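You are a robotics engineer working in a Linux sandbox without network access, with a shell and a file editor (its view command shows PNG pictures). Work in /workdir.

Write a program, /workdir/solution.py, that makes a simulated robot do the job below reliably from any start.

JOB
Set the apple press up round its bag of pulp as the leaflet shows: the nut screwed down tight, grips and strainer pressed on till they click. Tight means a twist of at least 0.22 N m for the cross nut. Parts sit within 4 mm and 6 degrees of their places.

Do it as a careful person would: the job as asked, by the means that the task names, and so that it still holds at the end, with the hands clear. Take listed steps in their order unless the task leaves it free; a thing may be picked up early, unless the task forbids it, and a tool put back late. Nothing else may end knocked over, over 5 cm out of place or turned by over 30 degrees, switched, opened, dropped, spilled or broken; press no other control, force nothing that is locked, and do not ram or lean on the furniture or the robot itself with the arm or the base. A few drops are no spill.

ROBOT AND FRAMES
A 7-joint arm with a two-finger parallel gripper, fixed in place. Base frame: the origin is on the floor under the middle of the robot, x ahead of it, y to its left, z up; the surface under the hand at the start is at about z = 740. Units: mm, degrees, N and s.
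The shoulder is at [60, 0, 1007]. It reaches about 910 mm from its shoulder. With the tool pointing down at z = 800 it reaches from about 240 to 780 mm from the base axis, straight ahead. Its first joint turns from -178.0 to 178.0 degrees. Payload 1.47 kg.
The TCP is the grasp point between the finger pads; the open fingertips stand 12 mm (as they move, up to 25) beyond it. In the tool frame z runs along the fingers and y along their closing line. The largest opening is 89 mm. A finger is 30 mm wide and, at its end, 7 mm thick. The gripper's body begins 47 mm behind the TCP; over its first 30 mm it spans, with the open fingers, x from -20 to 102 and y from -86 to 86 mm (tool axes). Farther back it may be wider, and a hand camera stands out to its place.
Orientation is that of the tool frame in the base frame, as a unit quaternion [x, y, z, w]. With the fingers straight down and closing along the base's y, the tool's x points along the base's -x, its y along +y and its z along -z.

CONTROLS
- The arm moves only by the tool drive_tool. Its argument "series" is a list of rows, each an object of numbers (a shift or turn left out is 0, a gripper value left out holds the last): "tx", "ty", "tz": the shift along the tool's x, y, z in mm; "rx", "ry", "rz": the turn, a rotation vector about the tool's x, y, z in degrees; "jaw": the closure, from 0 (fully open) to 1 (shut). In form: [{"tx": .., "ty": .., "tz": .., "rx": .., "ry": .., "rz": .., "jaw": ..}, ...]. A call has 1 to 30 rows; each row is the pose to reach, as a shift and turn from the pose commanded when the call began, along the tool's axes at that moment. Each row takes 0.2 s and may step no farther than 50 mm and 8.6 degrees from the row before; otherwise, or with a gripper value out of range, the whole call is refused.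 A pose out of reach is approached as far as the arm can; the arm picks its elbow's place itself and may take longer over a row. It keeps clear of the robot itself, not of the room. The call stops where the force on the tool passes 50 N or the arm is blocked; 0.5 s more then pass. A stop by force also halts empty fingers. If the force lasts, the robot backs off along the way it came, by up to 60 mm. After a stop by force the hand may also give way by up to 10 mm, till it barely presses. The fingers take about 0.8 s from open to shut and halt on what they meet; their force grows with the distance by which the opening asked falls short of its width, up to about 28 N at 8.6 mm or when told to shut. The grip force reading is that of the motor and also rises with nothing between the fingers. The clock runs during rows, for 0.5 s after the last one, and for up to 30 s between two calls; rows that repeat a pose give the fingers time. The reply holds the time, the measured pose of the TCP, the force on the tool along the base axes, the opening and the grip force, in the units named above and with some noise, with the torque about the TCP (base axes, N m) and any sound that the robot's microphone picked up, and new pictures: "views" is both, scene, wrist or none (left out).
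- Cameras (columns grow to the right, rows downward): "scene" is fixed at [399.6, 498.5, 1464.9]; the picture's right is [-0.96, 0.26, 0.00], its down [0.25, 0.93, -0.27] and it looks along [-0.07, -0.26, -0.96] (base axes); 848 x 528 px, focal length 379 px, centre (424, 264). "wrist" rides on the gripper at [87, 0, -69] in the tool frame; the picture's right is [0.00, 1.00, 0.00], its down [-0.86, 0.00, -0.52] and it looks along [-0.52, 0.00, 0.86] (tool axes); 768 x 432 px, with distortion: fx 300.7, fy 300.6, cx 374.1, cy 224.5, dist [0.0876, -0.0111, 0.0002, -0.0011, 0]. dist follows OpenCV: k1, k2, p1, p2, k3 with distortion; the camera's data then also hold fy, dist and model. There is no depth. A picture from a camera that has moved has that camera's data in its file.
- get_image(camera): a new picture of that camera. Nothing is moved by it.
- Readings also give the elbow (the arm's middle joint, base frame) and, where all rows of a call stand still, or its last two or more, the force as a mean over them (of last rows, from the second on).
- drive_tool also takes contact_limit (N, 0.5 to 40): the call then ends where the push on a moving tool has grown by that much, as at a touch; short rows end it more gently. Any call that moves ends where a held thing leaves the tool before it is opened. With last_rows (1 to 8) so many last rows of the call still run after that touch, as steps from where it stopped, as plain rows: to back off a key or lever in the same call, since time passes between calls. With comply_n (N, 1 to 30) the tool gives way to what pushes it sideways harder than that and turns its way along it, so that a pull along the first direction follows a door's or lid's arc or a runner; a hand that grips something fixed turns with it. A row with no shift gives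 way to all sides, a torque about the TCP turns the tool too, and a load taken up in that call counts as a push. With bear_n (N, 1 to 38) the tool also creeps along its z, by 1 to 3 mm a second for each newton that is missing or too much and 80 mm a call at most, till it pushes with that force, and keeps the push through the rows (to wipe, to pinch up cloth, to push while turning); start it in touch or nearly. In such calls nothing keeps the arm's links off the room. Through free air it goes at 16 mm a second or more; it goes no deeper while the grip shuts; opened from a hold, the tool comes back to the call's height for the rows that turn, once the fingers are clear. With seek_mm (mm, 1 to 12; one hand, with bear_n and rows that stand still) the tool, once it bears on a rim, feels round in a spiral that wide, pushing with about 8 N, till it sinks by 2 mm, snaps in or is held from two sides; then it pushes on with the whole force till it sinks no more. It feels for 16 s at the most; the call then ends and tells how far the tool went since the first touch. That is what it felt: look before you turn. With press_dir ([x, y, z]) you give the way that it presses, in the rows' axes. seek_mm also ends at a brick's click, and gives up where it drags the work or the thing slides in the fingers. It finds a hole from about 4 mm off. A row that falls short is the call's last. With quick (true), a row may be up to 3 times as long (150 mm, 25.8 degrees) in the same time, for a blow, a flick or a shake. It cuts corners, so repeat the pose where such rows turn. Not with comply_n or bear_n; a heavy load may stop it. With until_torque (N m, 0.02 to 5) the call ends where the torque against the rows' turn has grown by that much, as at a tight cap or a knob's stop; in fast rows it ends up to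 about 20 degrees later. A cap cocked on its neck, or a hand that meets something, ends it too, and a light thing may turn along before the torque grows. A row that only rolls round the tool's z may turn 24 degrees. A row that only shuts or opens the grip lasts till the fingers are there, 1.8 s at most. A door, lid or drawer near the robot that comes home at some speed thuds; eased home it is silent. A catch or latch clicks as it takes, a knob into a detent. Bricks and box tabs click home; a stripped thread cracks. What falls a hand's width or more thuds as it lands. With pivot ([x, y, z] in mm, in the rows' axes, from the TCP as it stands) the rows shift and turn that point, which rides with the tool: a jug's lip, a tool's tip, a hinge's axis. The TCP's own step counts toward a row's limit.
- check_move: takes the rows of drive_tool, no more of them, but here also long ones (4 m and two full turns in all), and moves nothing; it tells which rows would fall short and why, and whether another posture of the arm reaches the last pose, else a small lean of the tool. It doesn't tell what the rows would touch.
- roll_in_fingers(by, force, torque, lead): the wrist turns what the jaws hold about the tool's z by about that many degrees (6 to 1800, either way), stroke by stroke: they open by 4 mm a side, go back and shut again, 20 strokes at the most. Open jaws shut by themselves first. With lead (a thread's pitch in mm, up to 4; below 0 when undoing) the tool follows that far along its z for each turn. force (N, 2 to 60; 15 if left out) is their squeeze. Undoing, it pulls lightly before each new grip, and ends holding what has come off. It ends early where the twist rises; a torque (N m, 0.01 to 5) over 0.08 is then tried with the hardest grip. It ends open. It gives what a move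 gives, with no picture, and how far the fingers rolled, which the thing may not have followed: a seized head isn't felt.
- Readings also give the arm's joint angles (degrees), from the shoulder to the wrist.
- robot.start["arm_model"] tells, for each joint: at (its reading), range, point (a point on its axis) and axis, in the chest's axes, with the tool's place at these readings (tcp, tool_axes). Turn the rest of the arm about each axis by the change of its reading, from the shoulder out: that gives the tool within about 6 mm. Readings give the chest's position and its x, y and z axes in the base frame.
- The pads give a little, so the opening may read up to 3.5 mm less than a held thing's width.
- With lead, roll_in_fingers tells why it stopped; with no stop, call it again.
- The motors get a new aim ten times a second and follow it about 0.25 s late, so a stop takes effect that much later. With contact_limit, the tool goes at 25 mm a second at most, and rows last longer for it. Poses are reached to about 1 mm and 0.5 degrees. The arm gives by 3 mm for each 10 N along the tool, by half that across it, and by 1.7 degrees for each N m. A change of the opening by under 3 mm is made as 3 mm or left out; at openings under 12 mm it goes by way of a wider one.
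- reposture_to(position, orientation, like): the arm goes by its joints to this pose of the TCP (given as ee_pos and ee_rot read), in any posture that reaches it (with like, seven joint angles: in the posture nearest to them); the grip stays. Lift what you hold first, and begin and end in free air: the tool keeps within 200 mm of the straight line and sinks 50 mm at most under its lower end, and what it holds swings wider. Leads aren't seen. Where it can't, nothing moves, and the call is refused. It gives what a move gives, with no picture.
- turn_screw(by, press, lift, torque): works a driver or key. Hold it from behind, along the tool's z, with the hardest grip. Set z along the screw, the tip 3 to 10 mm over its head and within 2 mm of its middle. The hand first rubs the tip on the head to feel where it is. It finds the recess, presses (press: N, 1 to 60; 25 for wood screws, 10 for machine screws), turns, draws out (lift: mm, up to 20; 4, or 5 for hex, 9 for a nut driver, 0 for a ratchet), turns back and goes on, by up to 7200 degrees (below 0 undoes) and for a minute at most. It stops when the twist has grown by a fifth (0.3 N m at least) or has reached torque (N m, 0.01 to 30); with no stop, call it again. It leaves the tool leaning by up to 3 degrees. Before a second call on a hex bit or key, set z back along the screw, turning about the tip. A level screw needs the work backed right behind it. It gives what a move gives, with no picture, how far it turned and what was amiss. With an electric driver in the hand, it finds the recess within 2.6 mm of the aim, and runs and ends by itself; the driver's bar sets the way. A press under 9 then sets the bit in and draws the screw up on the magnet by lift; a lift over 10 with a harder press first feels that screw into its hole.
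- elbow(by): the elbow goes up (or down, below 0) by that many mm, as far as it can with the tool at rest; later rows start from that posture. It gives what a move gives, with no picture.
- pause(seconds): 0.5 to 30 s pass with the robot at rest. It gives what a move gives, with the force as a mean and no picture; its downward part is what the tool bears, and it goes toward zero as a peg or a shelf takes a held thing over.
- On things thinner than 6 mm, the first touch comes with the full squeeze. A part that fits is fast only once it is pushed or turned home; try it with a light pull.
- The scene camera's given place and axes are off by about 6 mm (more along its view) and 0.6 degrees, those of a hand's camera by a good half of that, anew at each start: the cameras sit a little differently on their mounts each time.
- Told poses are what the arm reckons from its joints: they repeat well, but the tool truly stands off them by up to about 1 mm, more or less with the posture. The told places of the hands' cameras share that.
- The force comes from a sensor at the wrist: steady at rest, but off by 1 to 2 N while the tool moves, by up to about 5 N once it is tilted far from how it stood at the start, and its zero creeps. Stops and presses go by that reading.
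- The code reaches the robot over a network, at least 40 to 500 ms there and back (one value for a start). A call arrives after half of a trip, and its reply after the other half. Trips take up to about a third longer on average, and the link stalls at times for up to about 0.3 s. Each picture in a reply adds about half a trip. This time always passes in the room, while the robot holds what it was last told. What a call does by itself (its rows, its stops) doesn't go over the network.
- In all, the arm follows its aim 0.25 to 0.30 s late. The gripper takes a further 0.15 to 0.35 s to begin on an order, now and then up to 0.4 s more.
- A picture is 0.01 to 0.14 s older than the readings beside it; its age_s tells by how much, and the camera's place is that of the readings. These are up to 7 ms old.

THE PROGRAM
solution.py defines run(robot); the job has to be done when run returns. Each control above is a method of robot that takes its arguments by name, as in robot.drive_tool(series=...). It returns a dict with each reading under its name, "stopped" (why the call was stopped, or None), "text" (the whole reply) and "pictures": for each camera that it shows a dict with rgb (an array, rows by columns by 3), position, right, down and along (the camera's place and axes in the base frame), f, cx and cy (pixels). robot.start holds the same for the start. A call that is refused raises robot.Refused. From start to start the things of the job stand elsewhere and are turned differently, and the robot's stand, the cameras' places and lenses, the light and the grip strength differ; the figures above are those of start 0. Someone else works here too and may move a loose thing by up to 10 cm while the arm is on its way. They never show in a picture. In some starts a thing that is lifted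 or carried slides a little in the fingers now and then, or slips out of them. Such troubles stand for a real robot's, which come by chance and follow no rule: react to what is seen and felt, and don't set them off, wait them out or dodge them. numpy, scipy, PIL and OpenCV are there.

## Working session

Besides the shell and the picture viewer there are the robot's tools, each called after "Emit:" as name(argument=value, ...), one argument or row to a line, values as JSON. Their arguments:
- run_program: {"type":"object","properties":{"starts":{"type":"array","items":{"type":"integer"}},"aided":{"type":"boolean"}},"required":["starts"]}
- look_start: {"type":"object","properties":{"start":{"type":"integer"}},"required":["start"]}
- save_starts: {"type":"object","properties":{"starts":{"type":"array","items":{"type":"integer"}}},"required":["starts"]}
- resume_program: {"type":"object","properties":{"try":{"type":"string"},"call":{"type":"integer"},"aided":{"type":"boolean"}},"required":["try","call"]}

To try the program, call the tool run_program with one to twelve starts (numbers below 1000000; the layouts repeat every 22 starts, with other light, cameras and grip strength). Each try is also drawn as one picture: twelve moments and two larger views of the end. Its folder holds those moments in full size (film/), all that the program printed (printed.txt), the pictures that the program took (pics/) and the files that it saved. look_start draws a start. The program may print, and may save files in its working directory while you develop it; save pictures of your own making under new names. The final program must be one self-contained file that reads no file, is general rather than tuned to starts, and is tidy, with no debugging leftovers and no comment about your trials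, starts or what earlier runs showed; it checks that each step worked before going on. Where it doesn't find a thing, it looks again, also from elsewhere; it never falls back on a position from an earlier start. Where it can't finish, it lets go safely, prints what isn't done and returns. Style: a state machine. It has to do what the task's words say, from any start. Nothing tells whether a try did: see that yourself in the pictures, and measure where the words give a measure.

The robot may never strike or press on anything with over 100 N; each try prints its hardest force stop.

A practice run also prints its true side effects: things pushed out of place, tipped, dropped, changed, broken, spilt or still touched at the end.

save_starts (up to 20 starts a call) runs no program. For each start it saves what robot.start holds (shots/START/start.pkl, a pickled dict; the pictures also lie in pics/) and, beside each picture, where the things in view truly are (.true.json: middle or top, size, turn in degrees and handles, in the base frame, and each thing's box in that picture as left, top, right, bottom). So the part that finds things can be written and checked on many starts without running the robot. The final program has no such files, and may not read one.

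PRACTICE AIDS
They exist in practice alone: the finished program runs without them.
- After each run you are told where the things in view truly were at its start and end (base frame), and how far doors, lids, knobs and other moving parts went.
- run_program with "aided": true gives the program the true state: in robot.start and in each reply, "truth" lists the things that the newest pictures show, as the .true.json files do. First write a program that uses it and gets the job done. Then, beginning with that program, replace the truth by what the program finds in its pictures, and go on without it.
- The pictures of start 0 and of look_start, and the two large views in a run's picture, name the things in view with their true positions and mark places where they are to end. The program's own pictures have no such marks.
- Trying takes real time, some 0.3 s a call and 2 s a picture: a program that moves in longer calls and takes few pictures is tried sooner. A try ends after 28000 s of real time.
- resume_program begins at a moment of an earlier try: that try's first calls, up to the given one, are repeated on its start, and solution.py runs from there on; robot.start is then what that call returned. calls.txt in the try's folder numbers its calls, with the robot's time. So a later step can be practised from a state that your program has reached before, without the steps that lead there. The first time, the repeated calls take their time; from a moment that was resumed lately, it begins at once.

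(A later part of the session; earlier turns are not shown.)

```bash
cd /workdir; ls; wc -l src/*; cat src/a_geometry.py src/b_parts.py
```

```text
__pycache__
build.sh
dev
lg
pics
runs
shots
solution.py
src
start0
tmp
  176 src/a_geometry.py
  182 src/b_parts.py
  242 src/c_pictures.py
  219 src/d_finding.py
  211 src/e_arm.py
  280 src/f_planning.py
   48 src/g_steps.py
  477 src/h_job.py
 1835 total
"""Sets the apple press up round its bag of pulp, in the leaflet's order.

Lengths are in mm and angles in degrees; a pose is a 4 x 4 matrix in the base frame.
"""
import itertools

import cv2
import numpy as np
from scipy.spatial import ConvexHull
from scipy.spatial.transform import Rotation

BENCH_Z = 740.0
BENCH, WOOD, RED, GREEN, YELLOW, BLUE, DARK, WHITE, CLOTH, STEEL = range(10)


class Trouble(Exception):
    """A step didn't go as it should."""


# ---------------------------------------------------------------- poses

def shift(x=0.0, y=0.0, z=0.0):
    T = np.eye(4)
    T[:3, 3] = x, y, z
    return T


def turn(x=0.0, y=0.0, z=0.0):
    """The pose of a rotation vector."""
    T = np.eye(4)
    T[:3, :3] = cv2.Rodrigues(np.radians([x, y, z]))[0]
    return T


def nudge(v):
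    return shift(*v[:3]) @ turn(*v[3:6])


def about(point, motion):
    """The motion, made about this point."""
    return shift(*point) @ motion @ shift(*-np.asarray(point))


def inverse(T):
    out = np.eye(4)
    out[:3, :3] = T[:3, :3].T
    out[:3, 3] = -T[:3, :3].T @ T[:3, 3]
    return out


def apply(T, points):
    return np.asarray(points, float) @ T[:3, :3].T + T[:3, 3]


def as_vector(T):
    """The shift and rotation vector that nudge() turns into T."""
    return np.r_[T[:3, 3], Rotation.from_matrix(T[:3, :3]).as_rotvec(degrees=True)]


def length(v):
    return np.linalg.norm(v, axis=-1)


def unit(v):
    return v / np.maximum(length(v), 1e-9)[..., None]


def wrap(angle):
    return (angle + 180.0) % 360.0 - 180.0


def bearing(v):
    return np.degrees(np.arctan2(v[1], v[0]))


def angle_between(a, b):
    return np.degrees(np.arccos(np.clip(unit(a) @ unit(b), -1, 1)))


def blend(A, B, share):
    """The pose that share of the way from A to B."""
    return A @ nudge(as_vector(inverse(A) @ B) * share)


# ---------------------------------------------------------------- shapes

def arc(radius, first=0.0, last=360.0, centre=(0.0, 0.0)):
    count = int(np.ceil(abs(last - first) / np.clip(55 / np.sqrt(radius), 5, 20)))
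    a = np.radians(np.linspace(first, last, count + 1))
    return np.c_[np.cos(a), np.sin(a)] * radius + centre


def level(outline, z):
    return np.c_[outline, np.full(len(outline), float(z))]


def prism(outline, low, high):
    return np.r_[level(outline, low), level(outline, high)]


def box(xs, ys, zs):
    return np.array(list(itertools.product(xs, ys, zs)), float)


def lathe(*rings, centre=(0.0, 0.0)):
    """A convex turned body from (radius, height) pairs."""
    angles = np.radians(np.arange(0.5, 24, 1 if rings[0][0] < 20 else 0.5) * 15)
    circle = np.c_[np.cos(angles), np.sin(angles)]
    return np.vstack([level(circle * radius + centre, z) for radius, z in rings])


def sector(inner, outer, first, last, low, high):
    return prism(np.r_[arc(outer, first, last), arc(inner, first, last)[[0, -1]]], low, high)


class Shape:
    """A rigid thing made of convex solids, each (corners, colour), and of marks on its faces,
    each (line, normal).  It knows its edges, what it hides and how far points are from it."""

    def __init__(self, solids, marks=(), step=3.0):
        hulls = [ConvexHull(corners) for corners, _ in solids]
        faces = [np.unique(hull.equations.round(5) + 0.0, axis=0) for hull in hulls]
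        self.solids = [(hull.points[hull.vertices], colour) for hull, (_, colour) in zip(hulls, solids)]
        self.planes = np.vstack(faces).astype(np.float32)
        self.firsts = np.cumsum([0] + [len(f) for f in faces[:-1]])
        self.palette = sorted({colour for _, colour in solids} - {STEEL}) or [STEEL]
        self.corners = np.vstack([corners for corners, _ in self.solids])
        self.low, self.high = self.corners.min(0), self.corners.max(0)
        self.middle = (self.low + self.high) / 2
        self.radius = length(self.corners - self.middle).max()
        edges = [edge for hull, (_, colour) in zip(hulls, solids) for edge in self._edges(hull, colour)]
        edges += [(a, b, normal, normal, -1, True) for line, normal in marks for a, b in zip(line, line[1:])]
        self._sample(edges, step)

    @staticmethod
    def _edges(hull, colour):
        for i, (triangle, neighbours) in enumerate(zip(hull.simplices, hull.neighbors)):
            for k, j in enumerate(neighbours):
                one, other = hull.equations[i, :3], hull.equations[j, :3]
                if i < j and one @ other < 0.99995:
                    a, b = hull.points[np.delete(triangle, k)]
                    yield a, b, one, other, colour, one @ other < 0.6

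    def _sample(self, edges, step):
        rows = []
        for a, b, one, other, colour, sharp in edges:
            count = max(1, int(round(length(b - a) / step)))
            for share in (np.arange(count) + 0.5) / count:
                rows.append(np.r_[a + (b - a) * share, unit(b - a), one, other, colour, sharp])
        rows = np.array(rows)
        point, one, other = rows[:, 0:3], rows[:, 6:9], rows[:, 9:12]
        cosine = (one * other).sum(1, keepdims=True)
        bare = np.ones(len(rows), bool)
        for normal, away in ((one, other), (other, one)):
            bare &= self.distance(point + 0.2 * normal - 0.3 * unit(away - cosine * normal)) > 0
        rows = rows[bare]
        self.points, self.tangents = rows[:, 0:3], rows[:, 3:6]
        self.normals = rows[:, 6:12].reshape(-1, 2, 3)
        self.colours, self.sharp = rows[:, 12].astype(int), rows[:, 13] > 0

    def distance(self, points):
        """A lower bound of each point's distance; below 0 inside."""
        height = points.astype(np.float32) @ self.planes[:, :3].T + self.planes[:, 3]
        return np.maximum.reduceat(height, self.firsts, axis=1).min(1)

    def first_hit(self, eye, points):
        """For the rays from the eye through the points: the share of the way at which each
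        meets the shape (infinite if it doesn't), and the colour that it meets."""
        height = self.planes[:, :3] @ eye.astype(np.float32) + self.planes[:, 3]
        slope = (points - eye).astype(np.float32) @ self.planes[:, :3].T
        slope[slope == 0] = 1e-9
        share = -height / slope
        enter = np.maximum.reduceat(np.where(slope < 0, share, 0), self.firsts, axis=1)
        leave = np.minimum.reduceat(np.where(slope > 0, share, np.inf), self.firsts, axis=1)
        enter[enter >= leave] = np.inf
        return enter.min(1), np.array([colour for _, colour in self.solids])[enter.argmin(1)]


# ---------------------------------------------------------------- the press and its parts
# A part's origin lies in its underside as assembled.  The press's origin is on the bench
# under the spindle, with the spout toward -x.

UP = np.array([0.0, 0.0, 1.0])
TRAY_Z, BAG_Z, SPINDLE_Z = 70.0, 150.0, 282.0
CRIB, PIN_Y, PEG_X, HUB_RADIUS, OUTLET_X, DISH_X = 37.7, 100.0, 58.0, 15.0, -138.7, -164.0


def ring(radius, z, centre=(0.0, 0.0), normal=UP):
    return level(arc(radius, centre=centre), z), normal


def press_shape():
    tray, rim = (TRAY_Z - 6, TRAY_Z), (TRAY_Z - 6, TRAY_Z + 12)
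    solids = [(prism(arc(116.7), *tray), WHITE),
              (prism(arc(68), TRAY_Z, BAG_Z - 2), CLOTH),
              (box((-162, -110), (-25, 25), tray), WHITE),
              (box((-162, -159), (-25, 25), rim), WHITE),
              (box((-112.7, -108.7), (-33.7, 33.7), (0, 6)), DARK)]
    solids += [(sector(114, 117, a, a + 10.6, *rim), WHITE) for a in np.arange(32) * 10.5 - 168]
    marks = [ring(6.8, TRAY_Z, (OUTLET_X, 0))]
    for side, colour in ((1, GREEN), (-1, RED)):
        solids += [(box((-162, -113), (22 * side, 25 * side), rim), WHITE),
                   (box((-200, -110), (29.7 * side, 33.7 * side), (0, 6)), DARK),
                   (prism(arc(8.5, centre=(0, PIN_Y * side)), TRAY_Z, TRAY_Z + 20), WHITE)]
        marks.append(ring(5.2, TRAY_Z + 20, (0, PIN_Y * side)))
        solids += [(sector(89.4, 100.2, a, a + 10, TRAY_Z - 1, TRAY_Z + 0.4) * [side, side, 1], colour)
                   for a in range(-60, 60, 10)]
    return Shape(solids, marks, step=5)


def feet_shape():
    return Shape([(apply(turn(z=a), corners), DARK) for a in (45, 135, 225, 315)
                  for corners in (box((112, 152), (-13, 13), (0, 10)), box((90, 128), (-8, 8), (5, 64)))], step=8)


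def basket_shape(colour, lug_top):
    solids = [(sector(76.7, 84, 16.3 * k - 6.6, 16.3 * k + 6.6, 0, 105), WOOD) for k in range(-5, 6)]
    solids.append((box((71, 80), (-6.3, 6.3), (0, 105)), WOOD))
    solids += [(sector(84, 86, a, a + 11, low, low + 21), colour)
               for a in range(-88, 88, 11) for low in (15.5, 65.5)]
    marks = []
    for side in (1, -1):
        web = np.array([[4, 85.5], [22, 82.5], [6.8, 104.2], [4, 100]]) * [1, side]
        solids += [(lathe((8, lug_top - 10), (8, lug_top), centre=(0, PIN_Y * side)), colour),
                   (prism(web, lug_top - 10, lug_top), colour)]
        marks.append(ring(5.0, lug_top, (0, PIN_Y * side)))
    return Shape(solids, marks, step=4)


def half_plate_shape():
    batten = (CRIB - 11, CRIB + 11)
    solids = [(box((7.4, 69.2), (-9, 9), (0, 13.6)), WOOD),
              (box(batten, (-55, 55), (13, 32)), WOOD),
              (box(batten, (-25.4, 25.4), (13, 36)), WOOD)]
    for side in (1, -1):
        quarter = np.r_[arc(74.4, 6.1, 89.2), [[1, 7.8]]] * [1, side]
        solids += [(prism(quarter, 0, 13.6), WOOD),
                   (np.r_[box(batten, (49.5 * side, 55 * side), (13, 34)),
                          box(batten, (51 * side, 55 * side), (13, 36))], WOOD)]
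    return Shape(solids)


def block_shape():
    solids = [(box((-60, 60), (-11, 11), (4, 20)), WOOD), (box((-25.3, 25.3), (-11, 11), (0, 24)), WOOD)]
    solids += [(np.r_[box((49.4 * side, 60 * side), (-11, 11), (2, 22)),
                      box((50.8 * side, 60 * side), (-11, 11), (0, 24))], WOOD) for side in (1, -1)]
    return Shape(solids)


def nut_shape():
    bar = np.r_[box((-68.6, 68.6), (-7.6, 7.6), (9.5, 17.8)), box((-68.6, 68.6), (-6.2, 6.2), (8.1, 19.2))]
    solids, marks = [(lathe((HUB_RADIUS, 0), (HUB_RADIUS, 24)), DARK), (bar, DARK)], [ring(6.6, 24), ring(6.6, 0, normal=-UP)]
    for centre in ((-PEG_X, 0), (PEG_X, 0)):
        solids.append((lathe((4.9, 18), (4.9, 37.8), (3.7, 39.8), centre=centre), STEEL))
        marks.append(ring(3.7, 39.9, centre))
    return Shape(solids, marks, step=2)


def dish_shape():
    angles = np.radians([90 * corner + a for corner in range(4) for a in (0.1, 30, 60, 89.9)])
    outward = np.c_[np.cos(angles), np.sin(angles)]
    profile = ((7.5, 0), (9.5, 2), (9.5, 42.9), (8.4, 44), (7.9, 44), (6.7, 42.8), (6.7, 3))
    ribs = np.stack([level(np.sign(outward) * [40.5, 18.5] + radius * outward, z) for radius, z in profile], 1)
    walls = [np.r_[one, other] for one, other in zip(ribs, np.roll(ribs, 1, 0))]
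    return Shape([(corners, BLUE) for corners in (prism(ribs[:, 0, :2], 0, 3), *walls)])


FEET = feet_shape()
RACK_HOLES, RACK_SEATS = (-55.0, 0.0, 55.0), {"pin": 4.0, "strainer": 31.0}
SHAPES = {
    "green half": basket_shape(GREEN, 76.0),
    "red half": basket_shape(RED, 86.8),
    "pin": Shape([(lathe((3.1, 0), (3.1, 80)), STEEL), (lathe((7.9, 79), (7.9, 97)), YELLOW),
                  (lathe((9.4, 96), (9.4, 100.5), (8, 102)), YELLOW)], step=2),
    "half plate": half_plate_shape(),
    "block": block_shape(),
    "thrust plate": Shape([(lathe((52, 0), (52, 7.8)), RED), (lathe((16.8, 7), (16.8, 26)), RED)],
                          [ring(7, 26), ring(7, 0, normal=-UP)]),
    "nut": nut_shape(),
    "grip": Shape([(lathe((12, 0), (12, 36), (10.5, 41), (6, 44)), YELLOW)], [ring(5.2, 0, normal=-UP)], step=2),
    "dish": dish_shape(),
    "strainer": Shape([(lathe((6.6, 0), (6.6, 13)), STEEL), (lathe((13.8, 12), (13.8, 36.5), (8, 41)), STEEL)], step=2),
    "rack": Shape([(box((-80, 80), (-18, 18), (0, 43)), WOOD)]),
    "press": press_shape(),
    "spindle": Shape([(lathe((5.8, BAG_Z - 3), (5.8, SPINDLE_Z - 2), (4, SPINDLE_Z)), STEEL)], step=2),
}


def resting(shape, down):
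    """The pose in which a shape lies on a level at z = 0, with about this side of it down."""
    hull = ConvexHull(shape.corners)
    bodies = [ConvexHull(corners) for corners, _ in shape.solids]
    weight = np.average([body.points.mean(0) for body in bodies], axis=0, weights=[body.volume for body in bodies])
    facing = hull.equations[:, :3] @ unit(np.array(down, float))
    faces = hull.equations[facing > facing.max() - 0.12]
    face = faces[np.argmax(faces[:, :3] @ (weight + unit(np.array(down, float))) + faces[:, 3])]
    pose = np.eye(4)
    pose[:3, :3] = Rotation.align_vectors([-UP], [face[:3]])[0].as_matrix()
    return shift(*-apply(pose, shape.middle)[:2], -face[3]) @ pose


# The sides on which a part may lie, the likely ones first.
SIDES = {"green half": [-UP, UP, (1, 0, 0), (-1, 0, 0)], "red half": [-UP, UP, (1, 0, 0), (-1, 0, 0)],
         "half plate": [-UP, UP, (-1, 0, 0.5)], "block": [-UP, (0, 1, 0), (1, 0, 0)], "thrust plate": [-UP, (1, 0, 2)],
         "nut": [(0, 1, 0), -UP, UP], "grip": [(1, 0, 0), -UP, UP], "dish": [-UP, (0, 1, 0), UP],
         "pin": [(1, 0, 0)], "strainer": [(1, 0, 0), UP]}
USUAL_SIDES = {"nut": 2, "grip": 2, "pin": 0, "strainer": 0}
RESTS = {kind: [resting(SHAPES[kind], side) for side in sides] for kind, sides in SIDES.items()}
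RESTS.update({kind: [np.eye(4)] for kind in ("rack", "press")})


class Thing:
    """A thing of the job and where it is; it unpacks as (shape, pose)."""

    def __init__(self, kind, pose):
        self.kind, self.shape, self.pose = kind, SHAPES[kind], pose

    def __iter__(self):
        return iter((self.shape, self.pose))

    @property
    def centre(self):
        return apply(self.pose, self.shape.middle)


# ---------------------------------------------------------------- the hand

MAX_OPENING = 89.0


def fingertip(opening):
    """How far the fingertips stand beyond the TCP."""
    return float(np.interp(opening, [0, 18, 27, 40, 54, 71, 89], [23.9, 24.8, 24.8, 23.9, 21.9, 18.1, 12]))


HAND = Shape([(np.r_[box((-20, 30), (-48, 48), (-47,)), box((-25, 31), (-52, 52), (-75, -100)),
                     box((-38, 38), (-50, 50), (-135, -160))], WHITE),
              (box((-39, 39), (-54, 39), (-160, -205)), WHITE),
              (box((-59, -24), (-26, 26), (-82, -124)), DARK),
              (apply(shift(93, 0, -79) @ turn(y=-31), box((-15, 15), (-15, 15), (-14, 8))), DARK),
              (np.r_[box((36, 44), (-7, 7), (-120, -132)), box((80, 92), (-7, 7), (-82, -92))], DARK)], step=8)
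FINGER_SHAPES = {}


def finger_shape(opening):
    opening = int(round(opening))
    if opening not in FINGER_SHAPES:
        gap, tip, solids = opening / 2, fingertip(opening), []
        for side in (1, -1):
            def span(near, far):
                return side * (gap + near), side * (gap + far)
            solids += [(box((-15, 15), span(0, 7), (tip, tip - 38)), DARK),
                       (np.r_[box((-9, 9), span(6, 11), (tip - 6, tip - 30)),
                              box((-12, 12), span(6, 19), (tip - 36, tip - 50))], DARK),
                       (np.r_[box((-15, 15), span(2, 24), (tip - 42, tip - 50)),
                              box((-15, 15), span(-8, 47 - 0.05 * opening), (tip - 68, tip - 84))], DARK)]
        FINGER_SHAPES[opening] = Shape(solids, step=4)
    return FINGER_SHAPES[opening]
```

```bash
cd /workdir; cat src/c_pictures.py src/d_finding.py
```

```text
# ---------------------------------------------------------------- pictures

# Each colour is a stretch of (log red/green, log blue/green), taken from the bench's own, and a spread.
HUES = [(BENCH, (0.0, 0.0), (0.02, 0.02), 0.04), (WOOD, (0.33, -0.16), (0.47, -0.34), 0.065),
        (RED, (0.75, 0.12), (1.9, 0.0), 0.12), (GREEN, (-0.32, -0.26), (-0.75, -0.48), 0.08),
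        (YELLOW, (0.22, -0.58), (0.5, -1.6), 0.11), (BLUE, (0.02, 0.42), (-0.55, 0.75), 0.08),
        (WHITE, (0.12, 0.21), (0.19, 0.07), 0.045), (CLOTH, (0.23, -0.03), (0.255, -0.09), 0.025)]


class Camera:
    """What is learnt of a camera: how it truly sits against its told pose, and how the bench looks in it."""

    def __init__(self):
        self.mount = np.eye(4)
        self.bench = np.array([-0.15, -0.17, 4.95])

    def colours(self, rgb):
        """Each pixel's colour class."""
        logs = np.log(cv2.GaussianBlur(rgb, (0, 0), 0.7) + 8)
        tone = np.dstack([logs[..., 0] - logs[..., 1], logs[..., 2] - logs[..., 1], logs[..., 1]])
        red, blue = tone[..., 0], tone[..., 1]
        greenish = (np.abs(red + blue + 0.34) < 0.13) & (np.abs(red - blue) < 0.25) & (tone[..., 2] > 4.0)
        if greenish.mean() > 0.06:
            self.bench = np.median(tone[greenish], axis=0)
        tone -= self.bench.astype(np.float32)
        misfits = []
        for _, one, other, spread in HUES:
            span, off = np.float32(np.subtract(other, one)), tone[..., :2] - np.float32(one)
            misfits.append(length(off - np.clip(off @ span / (span @ span), 0, 1)[..., None] * span) / spread)
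        colours = np.array([hue[0] for hue in HUES], np.uint8)[np.argmin(misfits, axis=0)]
        colours[(colours == WHITE) & (tone[..., 2] < -0.2)] = DARK
        colours[(rgb[..., 0] > 245) & (tone[..., 1] < -0.1) & (colours != YELLOW)] = WOOD
        return colours


class Picture:
    def __init__(self, data, camera):
        self.rgb = np.asarray(data["rgb"], np.float32)
        self.camera, self.fingers = camera, []
        self.colours = camera.colours(self.rgb)
        self.told = shift(*data["position"])
        self.told[:3, :3] = Rotation.from_matrix(np.c_[data["right"], data["down"], data["along"]]).as_matrix()
        self.focal = np.array([data["f"], data.get("fy", data["f"])])
        self.centre = np.array([data["cx"], data["cy"]])
        self.lens = np.array(data.get("dist", np.zeros(5)), float)
        self.size = np.array(self.rgb.shape[1::-1])
        self.masks = {}

    @property
    def pose(self):
        return self.told @ self.camera.mount

    def mask(self, colours):
        """1 where the picture has one of the colours; steel may look white or dark."""
        key = frozenset(colours) | ({WHITE, DARK} if STEEL in colours else set())
        if key not in self.masks:
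            self.masks[key] = cv2.GaussianBlur(np.isin(self.colours, list(key)).astype(np.float32), (0, 0), 0.7)
        return self.masks[key]

    def project(self, points):
        """Where points of the base frame show; far outside the picture for those that can't."""
        local = apply(inverse(self.pose), points)
        depth = np.maximum(local[..., 2], 1.0)
        x, y = local[..., 0] / depth, local[..., 1] / depth
        k1, k2, p1, p2, k3 = self.lens
        r2 = np.minimum(x * x + y * y, 4.0)
        grow, near = 1 + r2 * (k1 + r2 * (k2 + r2 * k3)), r2 < 4.0
        bent = np.stack([x * grow + near * (2 * p1 * x * y + p2 * (r2 + 2 * x * x)),
                         y * grow + near * (p1 * (r2 + 2 * y * y) + 2 * p2 * x * y)], -1)
        return np.where(local[..., 2:] > 1.0, bent * self.focal + self.centre, -1e4)

    def holds(self, pixels, margin=2):
        return ((pixels >= margin) & (pixels <= self.size - 1 - margin)).all(-1)

    def on_level(self, pixels, z):
        """The points at height z that show at these pixels."""
        matrix = np.array([[self.focal[0], 0, self.centre[0]], [0, self.focal[1], self.centre[1]], [0, 0, 1]])
        flat = cv2.undistortPoints(np.asarray(pixels, float).reshape(-1, 1, 2), matrix, self.lens)
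        rays, eye = level(flat.reshape(-1, 2), 1) @ self.pose[:3, :3].T, self.pose[:3, 3]
        return eye + rays * ((z - eye[2]) / np.minimum(rays[:, 2], -1e-3))[:, None]

    def uncovered(self, things):
        """1 where none of the things, each (shape, pose), nor the fingers cover the picture."""
        free = np.ones(self.rgb.shape[:2], np.uint8)
        for shape, pose in [*things, *self.fingers]:
            for corners, _ in shape.solids:
                pixels = self.project(apply(pose, corners))
                pixels = pixels[self.holds(pixels, -900)]
                if len(pixels) > 2:
                    cv2.fillConvexPoly(free, cv2.convexHull(pixels.round().astype(np.int32)), 0)
        return cv2.erode(free, np.ones((5, 5), np.uint8)).astype(np.float32)


def sample(image, pixels):
    """The image's values at a two-dimensional array of pixel places."""
    return cv2.remap(image, np.ascontiguousarray(pixels, np.float32), None, cv2.INTER_LINEAR)


class Edges:
    """The edges of a shape that a picture can show past other things, each (shape, pose)."""

    def __init__(self, picture, shape, pose, others=()):
        self.picture, eye = picture, picture.pose[:3, 3]
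        local_eye = apply(inverse(pose), eye)
        facing = np.einsum("nkj,nj->nk", shape.normals, unit(local_eye - shape.points))
        outline = (facing.min(1) <= 0) & (facing.max(1) > 0)
        index = np.flatnonzero(outline | shape.sharp & (facing.min(1) > 0.2))
        index = index[picture.holds(picture.project(apply(pose, shape.points[index])), 4)]
        outward = np.cross(shape.tangents[index], shape.points[index] - local_eye)
        outward = unit(outward * np.sign((outward * shape.normals[index].sum(1)).sum(1) + 1e-9)[:, None])
        beside = outline[index] * 2.5 * length(shape.points[index] - local_eye) / picture.focal[0]
        lifted = shape.points[index] + 0.3 * unit(shape.normals[index].sum(1)) + outward * beside[:, None]
        share, behind = np.full(len(index), np.inf), np.full(len(index), BENCH)
        for screen, place in [(shape, pose), *picture.fingers, *others]:
            back = inverse(place)
            origin, targets = apply(back, eye), apply(back @ pose, lifted)
            near = length(np.cross(unit(targets - origin), screen.middle - origin)) < screen.radius
            near = np.flatnonzero(near & (share >= 1))
            if len(near):
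                met, colour = screen.first_hit(origin, targets[near])
                nearer = met < share[near]
                share[near[nearer]], behind[near[nearer]] = met[nearer], colour[nearer]
        seen = share >= 1
        index = index[seen]
        self.points, self.colours = shape.points[index], shape.colours[index]
        self.pixels = picture.project(apply(pose, self.points))
        along = unit(picture.project(apply(pose, self.points + 0.5 * shape.tangents[index])) - self.pixels)
        self.normals = along[:, ::-1] * [1, -1]
        moved = picture.project(apply(pose, self.points + 0.5 * outward[seen])) - self.pixels
        self.normals[(self.normals * moved).sum(1) < 0] *= -1
        self.outline = outline[index]
        self.standing_out = self.outline & np.isin(self.colours, shape.palette) & ~np.isin(behind[seen], shape.palette)
        self.palette = shape.palette

    def profiles(self, image, offsets):
        """The image along each normal, smoothed a little along the edge."""
        line = self.pixels[:, None] + self.normals[:, None] * offsets[None, :, None]
        side = (self.normals[:, ::-1] * [1, -1])[:, None]
        return sum(sample(image, line + k * side) for k in (-1, 0, 1)) / 3

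    def by_colour(self, reach):
        """How far along each normal the shape's colours end, and where that is found."""
        offsets = np.arange(-reach - 2.0, reach + 2.01)
        values = self.profiles(self.picture.mask(self.palette), offsets)
        off, found = best_peaks(values[:, :-2] - values[:, 2:], offsets[1:-1], reach, 0.3)
        return off, found & self.standing_out

    def by_contrast(self, reach):
        """How far along each normal the picture has an edge, and where one is found."""
        offsets = np.arange(-reach - 1.0, reach + 1.01, 0.5)
        values = self.profiles(self.picture.rgb, offsets)
        return best_peaks(length(values[:, 3:] - values[:, :-3]), (offsets[3:] + offsets[:-3]) / 2, reach, 12.0)

    def outline_marks(self):
        """Per outline point: 1 if the shape's colour is inside it and not outside, else less."""
        if not self.standing_out.any():
            return np.zeros(0)
        inside, outside = self.profiles(self.picture.mask(self.palette), np.array([-2.0, 2.5]))[self.standing_out].T
        return inside * (1 - outside)


def best_peaks(strength, offsets, reach, floor):
    """Per row, the offset of the peak that is strongest for its distance, and whether there is one."""
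    middle = strength[:, 1:-1]
    peak = (middle >= strength[:, :-2]) & (middle > strength[:, 2:]) & (middle > floor)
    merit = peak * np.sqrt(np.abs(middle)) * np.exp(-(offsets[1:-1] / reach) ** 2)
    k, rows = merit.argmax(1) + 1, np.arange(len(strength))
    before, at, after = strength[rows, k - 1], strength[rows, k], strength[rows, k + 1]
    fine = 0.5 * (after - before) / np.maximum(2 * at - before - after, 1e-6)
    return offsets[k] + np.clip(fine, -0.5, 0.5) * (offsets[1] - offsets[0]), peak.any(1)


COARSE = ((Edges.by_colour, 12), (Edges.by_colour, 7), (Edges.by_colour, 4))
WIDE = ((Edges.by_contrast, 6), (Edges.by_contrast, 4))
FINE = ((Edges.by_contrast, 3), (Edges.by_contrast, 2), (Edges.by_contrast, 1.5))


def fit(things, pictures, spread, frame, rounds, others=(), camera=None):
    """The rigid motion that lays the things' edges on those in the pictures.  It is sought in the
    given frame, with the spreads as its likely size.  With a camera, its mount is fitted too."""
    spread = np.r_[spread, (3, 3, 3, 0.4, 0.4, 0.4) if camera else ()]
    free, x = np.flatnonzero(spread), np.zeros(len(spread))
    mount = camera.mount if camera else None

    def motion(values):
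        if camera:
            camera.mount = mount @ nudge(values[6:])
        return frame @ nudge(values) @ inverse(frame)

    def misses(values):
        moved = motion(values)
        return np.concatenate([((picture.project(apply(moved, points)) - targets) * normals).sum(1)
                               for picture, points, targets, normals in pairs])

    for search, reach in rounds:
        pairs, moved = [], motion(x)
        placed = [(shape, moved @ pose) for shape, pose in things]
        for picture, (k, (shape, pose)) in itertools.product(pictures, enumerate(things)):
            edges = Edges(picture, *placed[k], [*placed[:k], *placed[k + 1:], *others])
            if len(edges.points):
                off, found = search(edges, reach)
                targets = edges.pixels + edges.normals * off[:, None]
                pairs.append((picture, apply(pose, edges.points[found]), targets[found], edges.normals[found]))
        if sum(len(pair[1]) for pair in pairs) < 10:
            break
        miss = misses(x)
        slopes = np.array([(misses(x + 0.01 * np.eye(len(x))[k]) - miss) / 0.01 for k in free]).T
        step, prior = np.zeros(len(free)), 1 / spread[free] ** 2
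        for scale in (0.6, 0.4, 0.3, 0.25, 0.25):
            weight = 0.3 / (1 + ((miss + slopes @ step) / (scale * reach)) ** 2)
            step = -np.linalg.solve(slopes.T @ (slopes * weight[:, None]) + np.diag(prior),
                                    slopes.T @ (weight * miss) + prior * x[free])
        x[free] += step
    return motion(x)


def centre_of(shape, pose):
    return apply(pose, shape.middle)


def refine(shape, pose, pictures, spread, rounds, others=()):
    """The pose fitted to the pictures; the spreads are along and about the base's axes."""
    return fit([(shape, pose)], pictures, spread, shift(*centre_of(shape, pose)), rounds, others) @ pose


def likeness(shape, pose, pictures, others=()):
    """The share of the shape's outline that the pictures' colours bear out."""
    marks = np.concatenate([Edges(picture, shape, pose, others).outline_marks() for picture in pictures])
    return marks.sum() / (len(marks) + 4)


def support(shape, pose, pictures, others=()):
    """The share of the shape's visible edges that lie on an edge in the pictures."""
    total = count = 0
    for picture in pictures:
        edges = Edges(picture, shape, pose, others)
        if len(edges.points):
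            off, found = edges.by_contrast(2)
            total, count = total + (found * np.exp(-(off / 1.2) ** 2)).sum(), count + len(off)
    return total / (count + 4)


# ---------------------------------------------------------------- finding things

ON_BENCH = np.array([8.0, 8.0, 0.5, 0.3, 0.3, 8.0])
NEARLY = np.array([2.0, 2.0, 0.5, 0.3, 0.3, 2.0])
SLIGHTLY = np.array([0.6, 0.6, 0.2, 0.0, 0.0, 0.2])
LOOSE = np.array([3.0, 3.0, 2.0, 3.0, 3.0, 4.0])
STOCK = {"green half": 1, "red half": 1, "rack": 1, "half plate": 2, "block": 6, "thrust plate": 1, "dish": 1,
         "nut": 1, "pin": 2, "strainer": 1, "grip": 2}


class TopView:
    """Pictures laid over each other as seen from above, in a window of a frame on the bench."""
    CELL = 3.0

    def __init__(self, pictures, frame, low, high, known=()):
        self.pictures, self.frame, self.layers = pictures, frame, {}
        self.grid = np.dstack(np.meshgrid(*[np.arange(a, b, self.CELL) for a, b in zip(low, high)]))
        self.free = [picture.uncovered(known) for picture in pictures]
        bench, seen = self.views(BENCH, 0.0)
        self.bare = 2 * (bench * seen).max(0) - seen.max(0)

    def views(self, colour, z):
        """For each picture: where the level z shows this colour, and where it shows at all."""
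        points = apply(self.frame, np.dstack([self.grid, np.full(self.grid.shape[:2], z)]))
        places = [picture.project(points) for picture in self.pictures]
        return (np.array([sample(picture.mask([colour]), at) for picture, at in zip(self.pictures, places)]),
                np.array([sample(free, at) for free, at in zip(self.free, places)]))

    def share(self, colour, z):
        """How well the pictures agree on a colour at a level."""
        if (colour, z) not in self.layers:
            shown, seen = self.views(colour, z)
            self.layers[colour, z] = (shown * seen).sum(0) / (seen.sum(0) + 0.2)
        return self.layers[colour, z]

    def largest_patch(self, cells, narrowest):
        """The places of the largest patch of these cells, without its narrow parts."""
        size = int(narrowest / self.CELL)
        cells = cv2.morphologyEx(cells.astype(np.uint8), cv2.MORPH_OPEN, np.ones((size, size), np.uint8))
        count, labels, stats, _ = cv2.connectedComponentsWithStats(cells)
        return self.grid[labels == (1 + stats[1:, cv2.CC_STAT_AREA].argmax() if count > 1 else -1)]

    def stencils(self, shape, rest):
        """Pairs of a layer and the stencil that a shape in this resting pose would fill in it."""
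        count = int(shape.radius / self.CELL) + 6
        side = np.arange(-count, count + 1) * self.CELL
        floor = level(np.dstack(np.meshgrid(side, side)).reshape(-1, 2), 0)
        share, colours = shape.first_hit(apply(inverse(rest), 8000 * UP), apply(inverse(rest), floor))
        heights = np.where(share < 1, 8000 * (1 - share), -1).reshape(len(side), -1)
        colours, covered = colours.reshape(heights.shape), heights > 0
        bands = np.floor((heights.max() - heights) / max(7, heights.max() / 8))
        groups = [covered & (colours == colour) & (bands == band) for colour in shape.palette for band in range(9)]
        groups = [group for group in groups if group.sum() > 0.025 * covered.sum()]
        total = sum(np.sqrt(group.sum()) for group in groups)
        pairs = [(self.share(colours[group][0], round(heights[group].mean())), group / np.sqrt(group.sum()) / total)
                 for group in groups]
        away = cv2.distanceTransform((~covered).astype(np.uint8), cv2.DIST_L2, 3) * self.CELL
        rim = (away > 3) & (away < 13)
        return pairs + [(self.bare, 0.25 * (rim / rim.sum() - covered / covered.sum()))]

    def guesses(self, shape, rest, count):
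        """The likeliest poses of a shape that rests so, best first."""
        pairs = self.stencils(shape, rest)
        size = len(pairs[0][1])
        yaws = np.arange(0, 360, np.clip(np.degrees(6 / shape.radius), 4, 12))
        scores = np.zeros((len(yaws), *self.bare.shape), np.float32)
        for score, yaw in zip(scores, yaws):
            spin = cv2.getRotationMatrix2D((size // 2, size // 2), -yaw, 1)
            for layer, stencil in pairs:
                score += cv2.filter2D(layer, -1, cv2.warpAffine(stencil.astype(np.float32), spin, (size, size)),
                                      borderType=cv2.BORDER_CONSTANT)
        poses, top = [], scores.max()
        while len(poses) < count and scores.max() > max(0.6 * top, 0.4):
            k, row, column = np.unravel_index(scores.argmax(), scores.shape)
            poses.append(self.frame @ shift(*self.grid[row, column]) @ turn(z=yaws[k]) @ rest)
            near = length(self.grid - self.grid[row, column]) < max(16, 0.5 * shape.radius)
            scores[:, near] *= (np.abs(wrap(2 * (yaws - yaws[k]))) > 60)[:, None]
        return poses


def nearest(pictures, point, count=4):
    """The pictures that show a point best."""
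    def cost(picture):
        pixel = picture.project(point)
        return length(picture.pose[:3, 3] - point) + 0.4 * length(pixel - picture.centre) + 1e3 * ~picture.holds(pixel)
    return sorted(pictures, key=cost)[:count]


def overlap(thing, other):
    """Whether two things reach well into each other."""
    if thing.kind in RACK_SEATS and getattr(other, "kind", None) == "rack":
        return False
    for (shape, pose), (body, place) in ((thing, other), (other, thing)):
        cores = [0.5 * (corners + corners.mean(0)) for corners, _ in shape.solids]
        if (body.distance(apply(inverse(place) @ pose, np.vstack(cores))) < -2.5).mean() > 0.06:
            return True
    return False


def in_view(thing, picture, others):
    """Whether a picture has most of a thing in it, unhidden."""
    corners = apply(thing.pose, 0.8 * thing.shape.corners + 0.2 * thing.shape.middle)
    seen, eye = picture.holds(picture.project(corners), 10), picture.pose[:3, 3]
    for shape, pose in [*picture.fingers, *others]:
        seen &= shape.first_hit(apply(inverse(pose), eye), apply(inverse(pose), corners))[0] >= 1
    return seen.mean() > 0.6


def rate(thing, pictures, others):
    """How well the pictures' colours and edges bear a thing out, from 0 to 1."""
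    return np.sqrt(likeness(*thing, pictures, others) * support(*thing, pictures, others))


def best_fit(kind, guess, pictures, others, spread=ON_BENCH):
    """A rating and a thing: the guess, or the guess turned end for end, fitted to the pictures."""
    centre = centre_of(SHAPES[kind], guess)
    pictures, rated = nearest(pictures, centre), []
    for flip in (0, 180) if kind in ("grip", "strainer", "nut") and abs(guess[2, 2]) < 0.7 else (0,):
        pose = about(centre, turn(z=flip)) @ guess
        thing = Thing(kind, refine(SHAPES[kind], pose, pictures, spread, COARSE + FINE, others))
        rated.append((rate(thing, pictures, others), thing))
    return max(rated, key=lambda pair: pair[0])


class Site:
    """What is known of the bench: the press, what stands round it, and where the parts are."""
    LIKELY = 0.42

    def __init__(self, press, pictures, shoulder):
        self.press, self.spindle, self.loose, self.fitted = press, Thing("spindle", press.pose), [], []
        self.fixtures = [(FEET, press.pose)]
        view = TopView(pictures, press.pose, (-700, -850), (700, 850), self.assembly)
        bench = view.largest_patch(view.bare > 0.5, 15)
        if len(bench) < 5000:
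            raise Trouble("the bench isn't in view")
        self.low, self.high = np.percentile(bench, [0.2, 99.8], axis=0)
        inside = ((view.grid > self.low) & (view.grid < self.high)).all(-1)
        hidden = view.largest_patch(inside & (view.bare < -0.5), 130)
        if len(hidden):
            foot = hidden[ConvexHull(hidden).vertices]
            leaflet = np.r_[level(foot, 0), level(foot + [140, 0], 270)]
            self.fixtures.append((Shape([(leaflet, WHITE)], step=12), press.pose))
        (front, right), (back, left) = self.low, self.high
        walls = [box((back, back + 300), (-900, 900), (0, 900)), box((-900, 900), (left, left + 300), (0, 900)),
                 box((front, back), (right - 400, right - 130), (0, 300))]
        self.bounds = [(Shape([(wall, WHITE)], step=100), press.pose) for wall in walls]
        self.bounds.append((Shape([(lathe((75, -400), (75, 60)), WHITE)], step=20), shift(*shoulder)))

    @property
    def bench_z(self):
        return self.press.pose[2, 3]

    @property
    def assembly(self):
        return [self.press, self.spindle, *self.fitted]

    def things(self, *but):
        return [thing for thing in [*self.assembly, *self.loose, *self.fixtures] if not any(thing is b for b in but)]

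    def on_press(self, part):
        """Whether a part lies on the press or in the dish's guide rather than free on the bench."""
        x, y, z = apply(inverse(self.press.pose), part.centre)
        return np.hypot(x, y) < 160 and z > 60 or part.kind == "dish" and np.hypot(x - DISH_X, y) < 15

    def settled(self, part):
        """The pose in which a part that was let go over the bench comes to rest; its own if it is on something else."""
        if self.on_press(part) or any(thing.kind == "rack" and gap(part, thing) < 1 for thing in self.loose):
            return part.pose
        rest = resting(part.shape, -part.pose[2, :3])
        spin = part.pose[:3, :3] @ rest[:3, :3].T
        return shift(*part.centre[:2], self.bench_z) @ turn(z=bearing(spin[:2, 0] + [spin[1, 1], -spin[0, 1]])) @ rest

    def refresh(self, picture, drift):
        """Measures anew those things of the assembly that a picture shows well: a part may shift as the next goes on."""
        for thing in self.assembly:
            others = [(shape, drift @ pose) for shape, pose in self.things(thing)]
            pose = refine(thing.shape, drift @ thing.pose, [picture], SLIGHTLY, WIDE[1:] + FINE, others)
            if len(Edges(picture, thing.shape, pose, others).points) > 30 and support(thing.shape, pose, [picture], others) > 0.55:
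                thing.pose = inverse(drift) @ pose

    def missing(self, kind):
        return STOCK[kind] - sum(thing.kind == kind for thing in self.loose + self.fitted)

    def review(self, pictures, around):
        """Forgets the loose things near a point that the pictures should show and don't.  True if there are any."""
        gone = []
        for thing in self.loose:
            others = self.things(thing)
            clear = [picture for picture in pictures if length(thing.centre - around) < 220 and in_view(thing, picture, others)]
            if clear and best_fit(thing.kind, thing.pose, clear, others, NEARLY)[0] < 0.6 * self.LIKELY:
                gone.append(thing)
        self.loose = [thing for thing in self.loose if thing not in gone]
        return bool(gone)

    def search(self, kinds, pictures, around=None, every_side=False):
        """Looks in the pictures for missing things of these kinds, all over the bench or around a point."""
        low, high = self.low, self.high
        if around is not None:
            middle = apply(inverse(self.press.pose), around)[:2]
            low, high = np.maximum(low, middle - 240), np.minimum(high, middle + 240)
        for kind in kinds:
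            if not self.missing(kind) or (high - low).min() < 30:
                continue
            view = TopView(pictures, self.press.pose, low, high, self.things())
            rests = RESTS[kind] if every_side else RESTS[kind][:USUAL_SIDES.get(kind, 1)]
            guesses = [pose for rest in rests for pose in view.guesses(SHAPES[kind], rest, 2 * self.missing(kind) + 2)]
            guesses += [rack.pose @ shift(x, 0, RACK_SEATS[kind]) for rack in self.loose for x in RACK_HOLES
                        if rack.kind == "rack" and kind in RACK_SEATS]
            self.adopt(kind, guesses, pictures, ON_BENCH)

    def adopt(self, kind, guesses, pictures, spread):
        """Takes those guesses of missing things that the pictures bear out best."""
        known = self.things()
        rated = sorted((best_fit(kind, pose, pictures, known, spread) for pose in guesses), key=lambda pair: -pair[0])
        for rating, thing in rated:
            if rating > self.LIKELY and self.missing(kind) and not any(overlap(thing, other) for other in self.things()):
                self.loose.append(thing)
```

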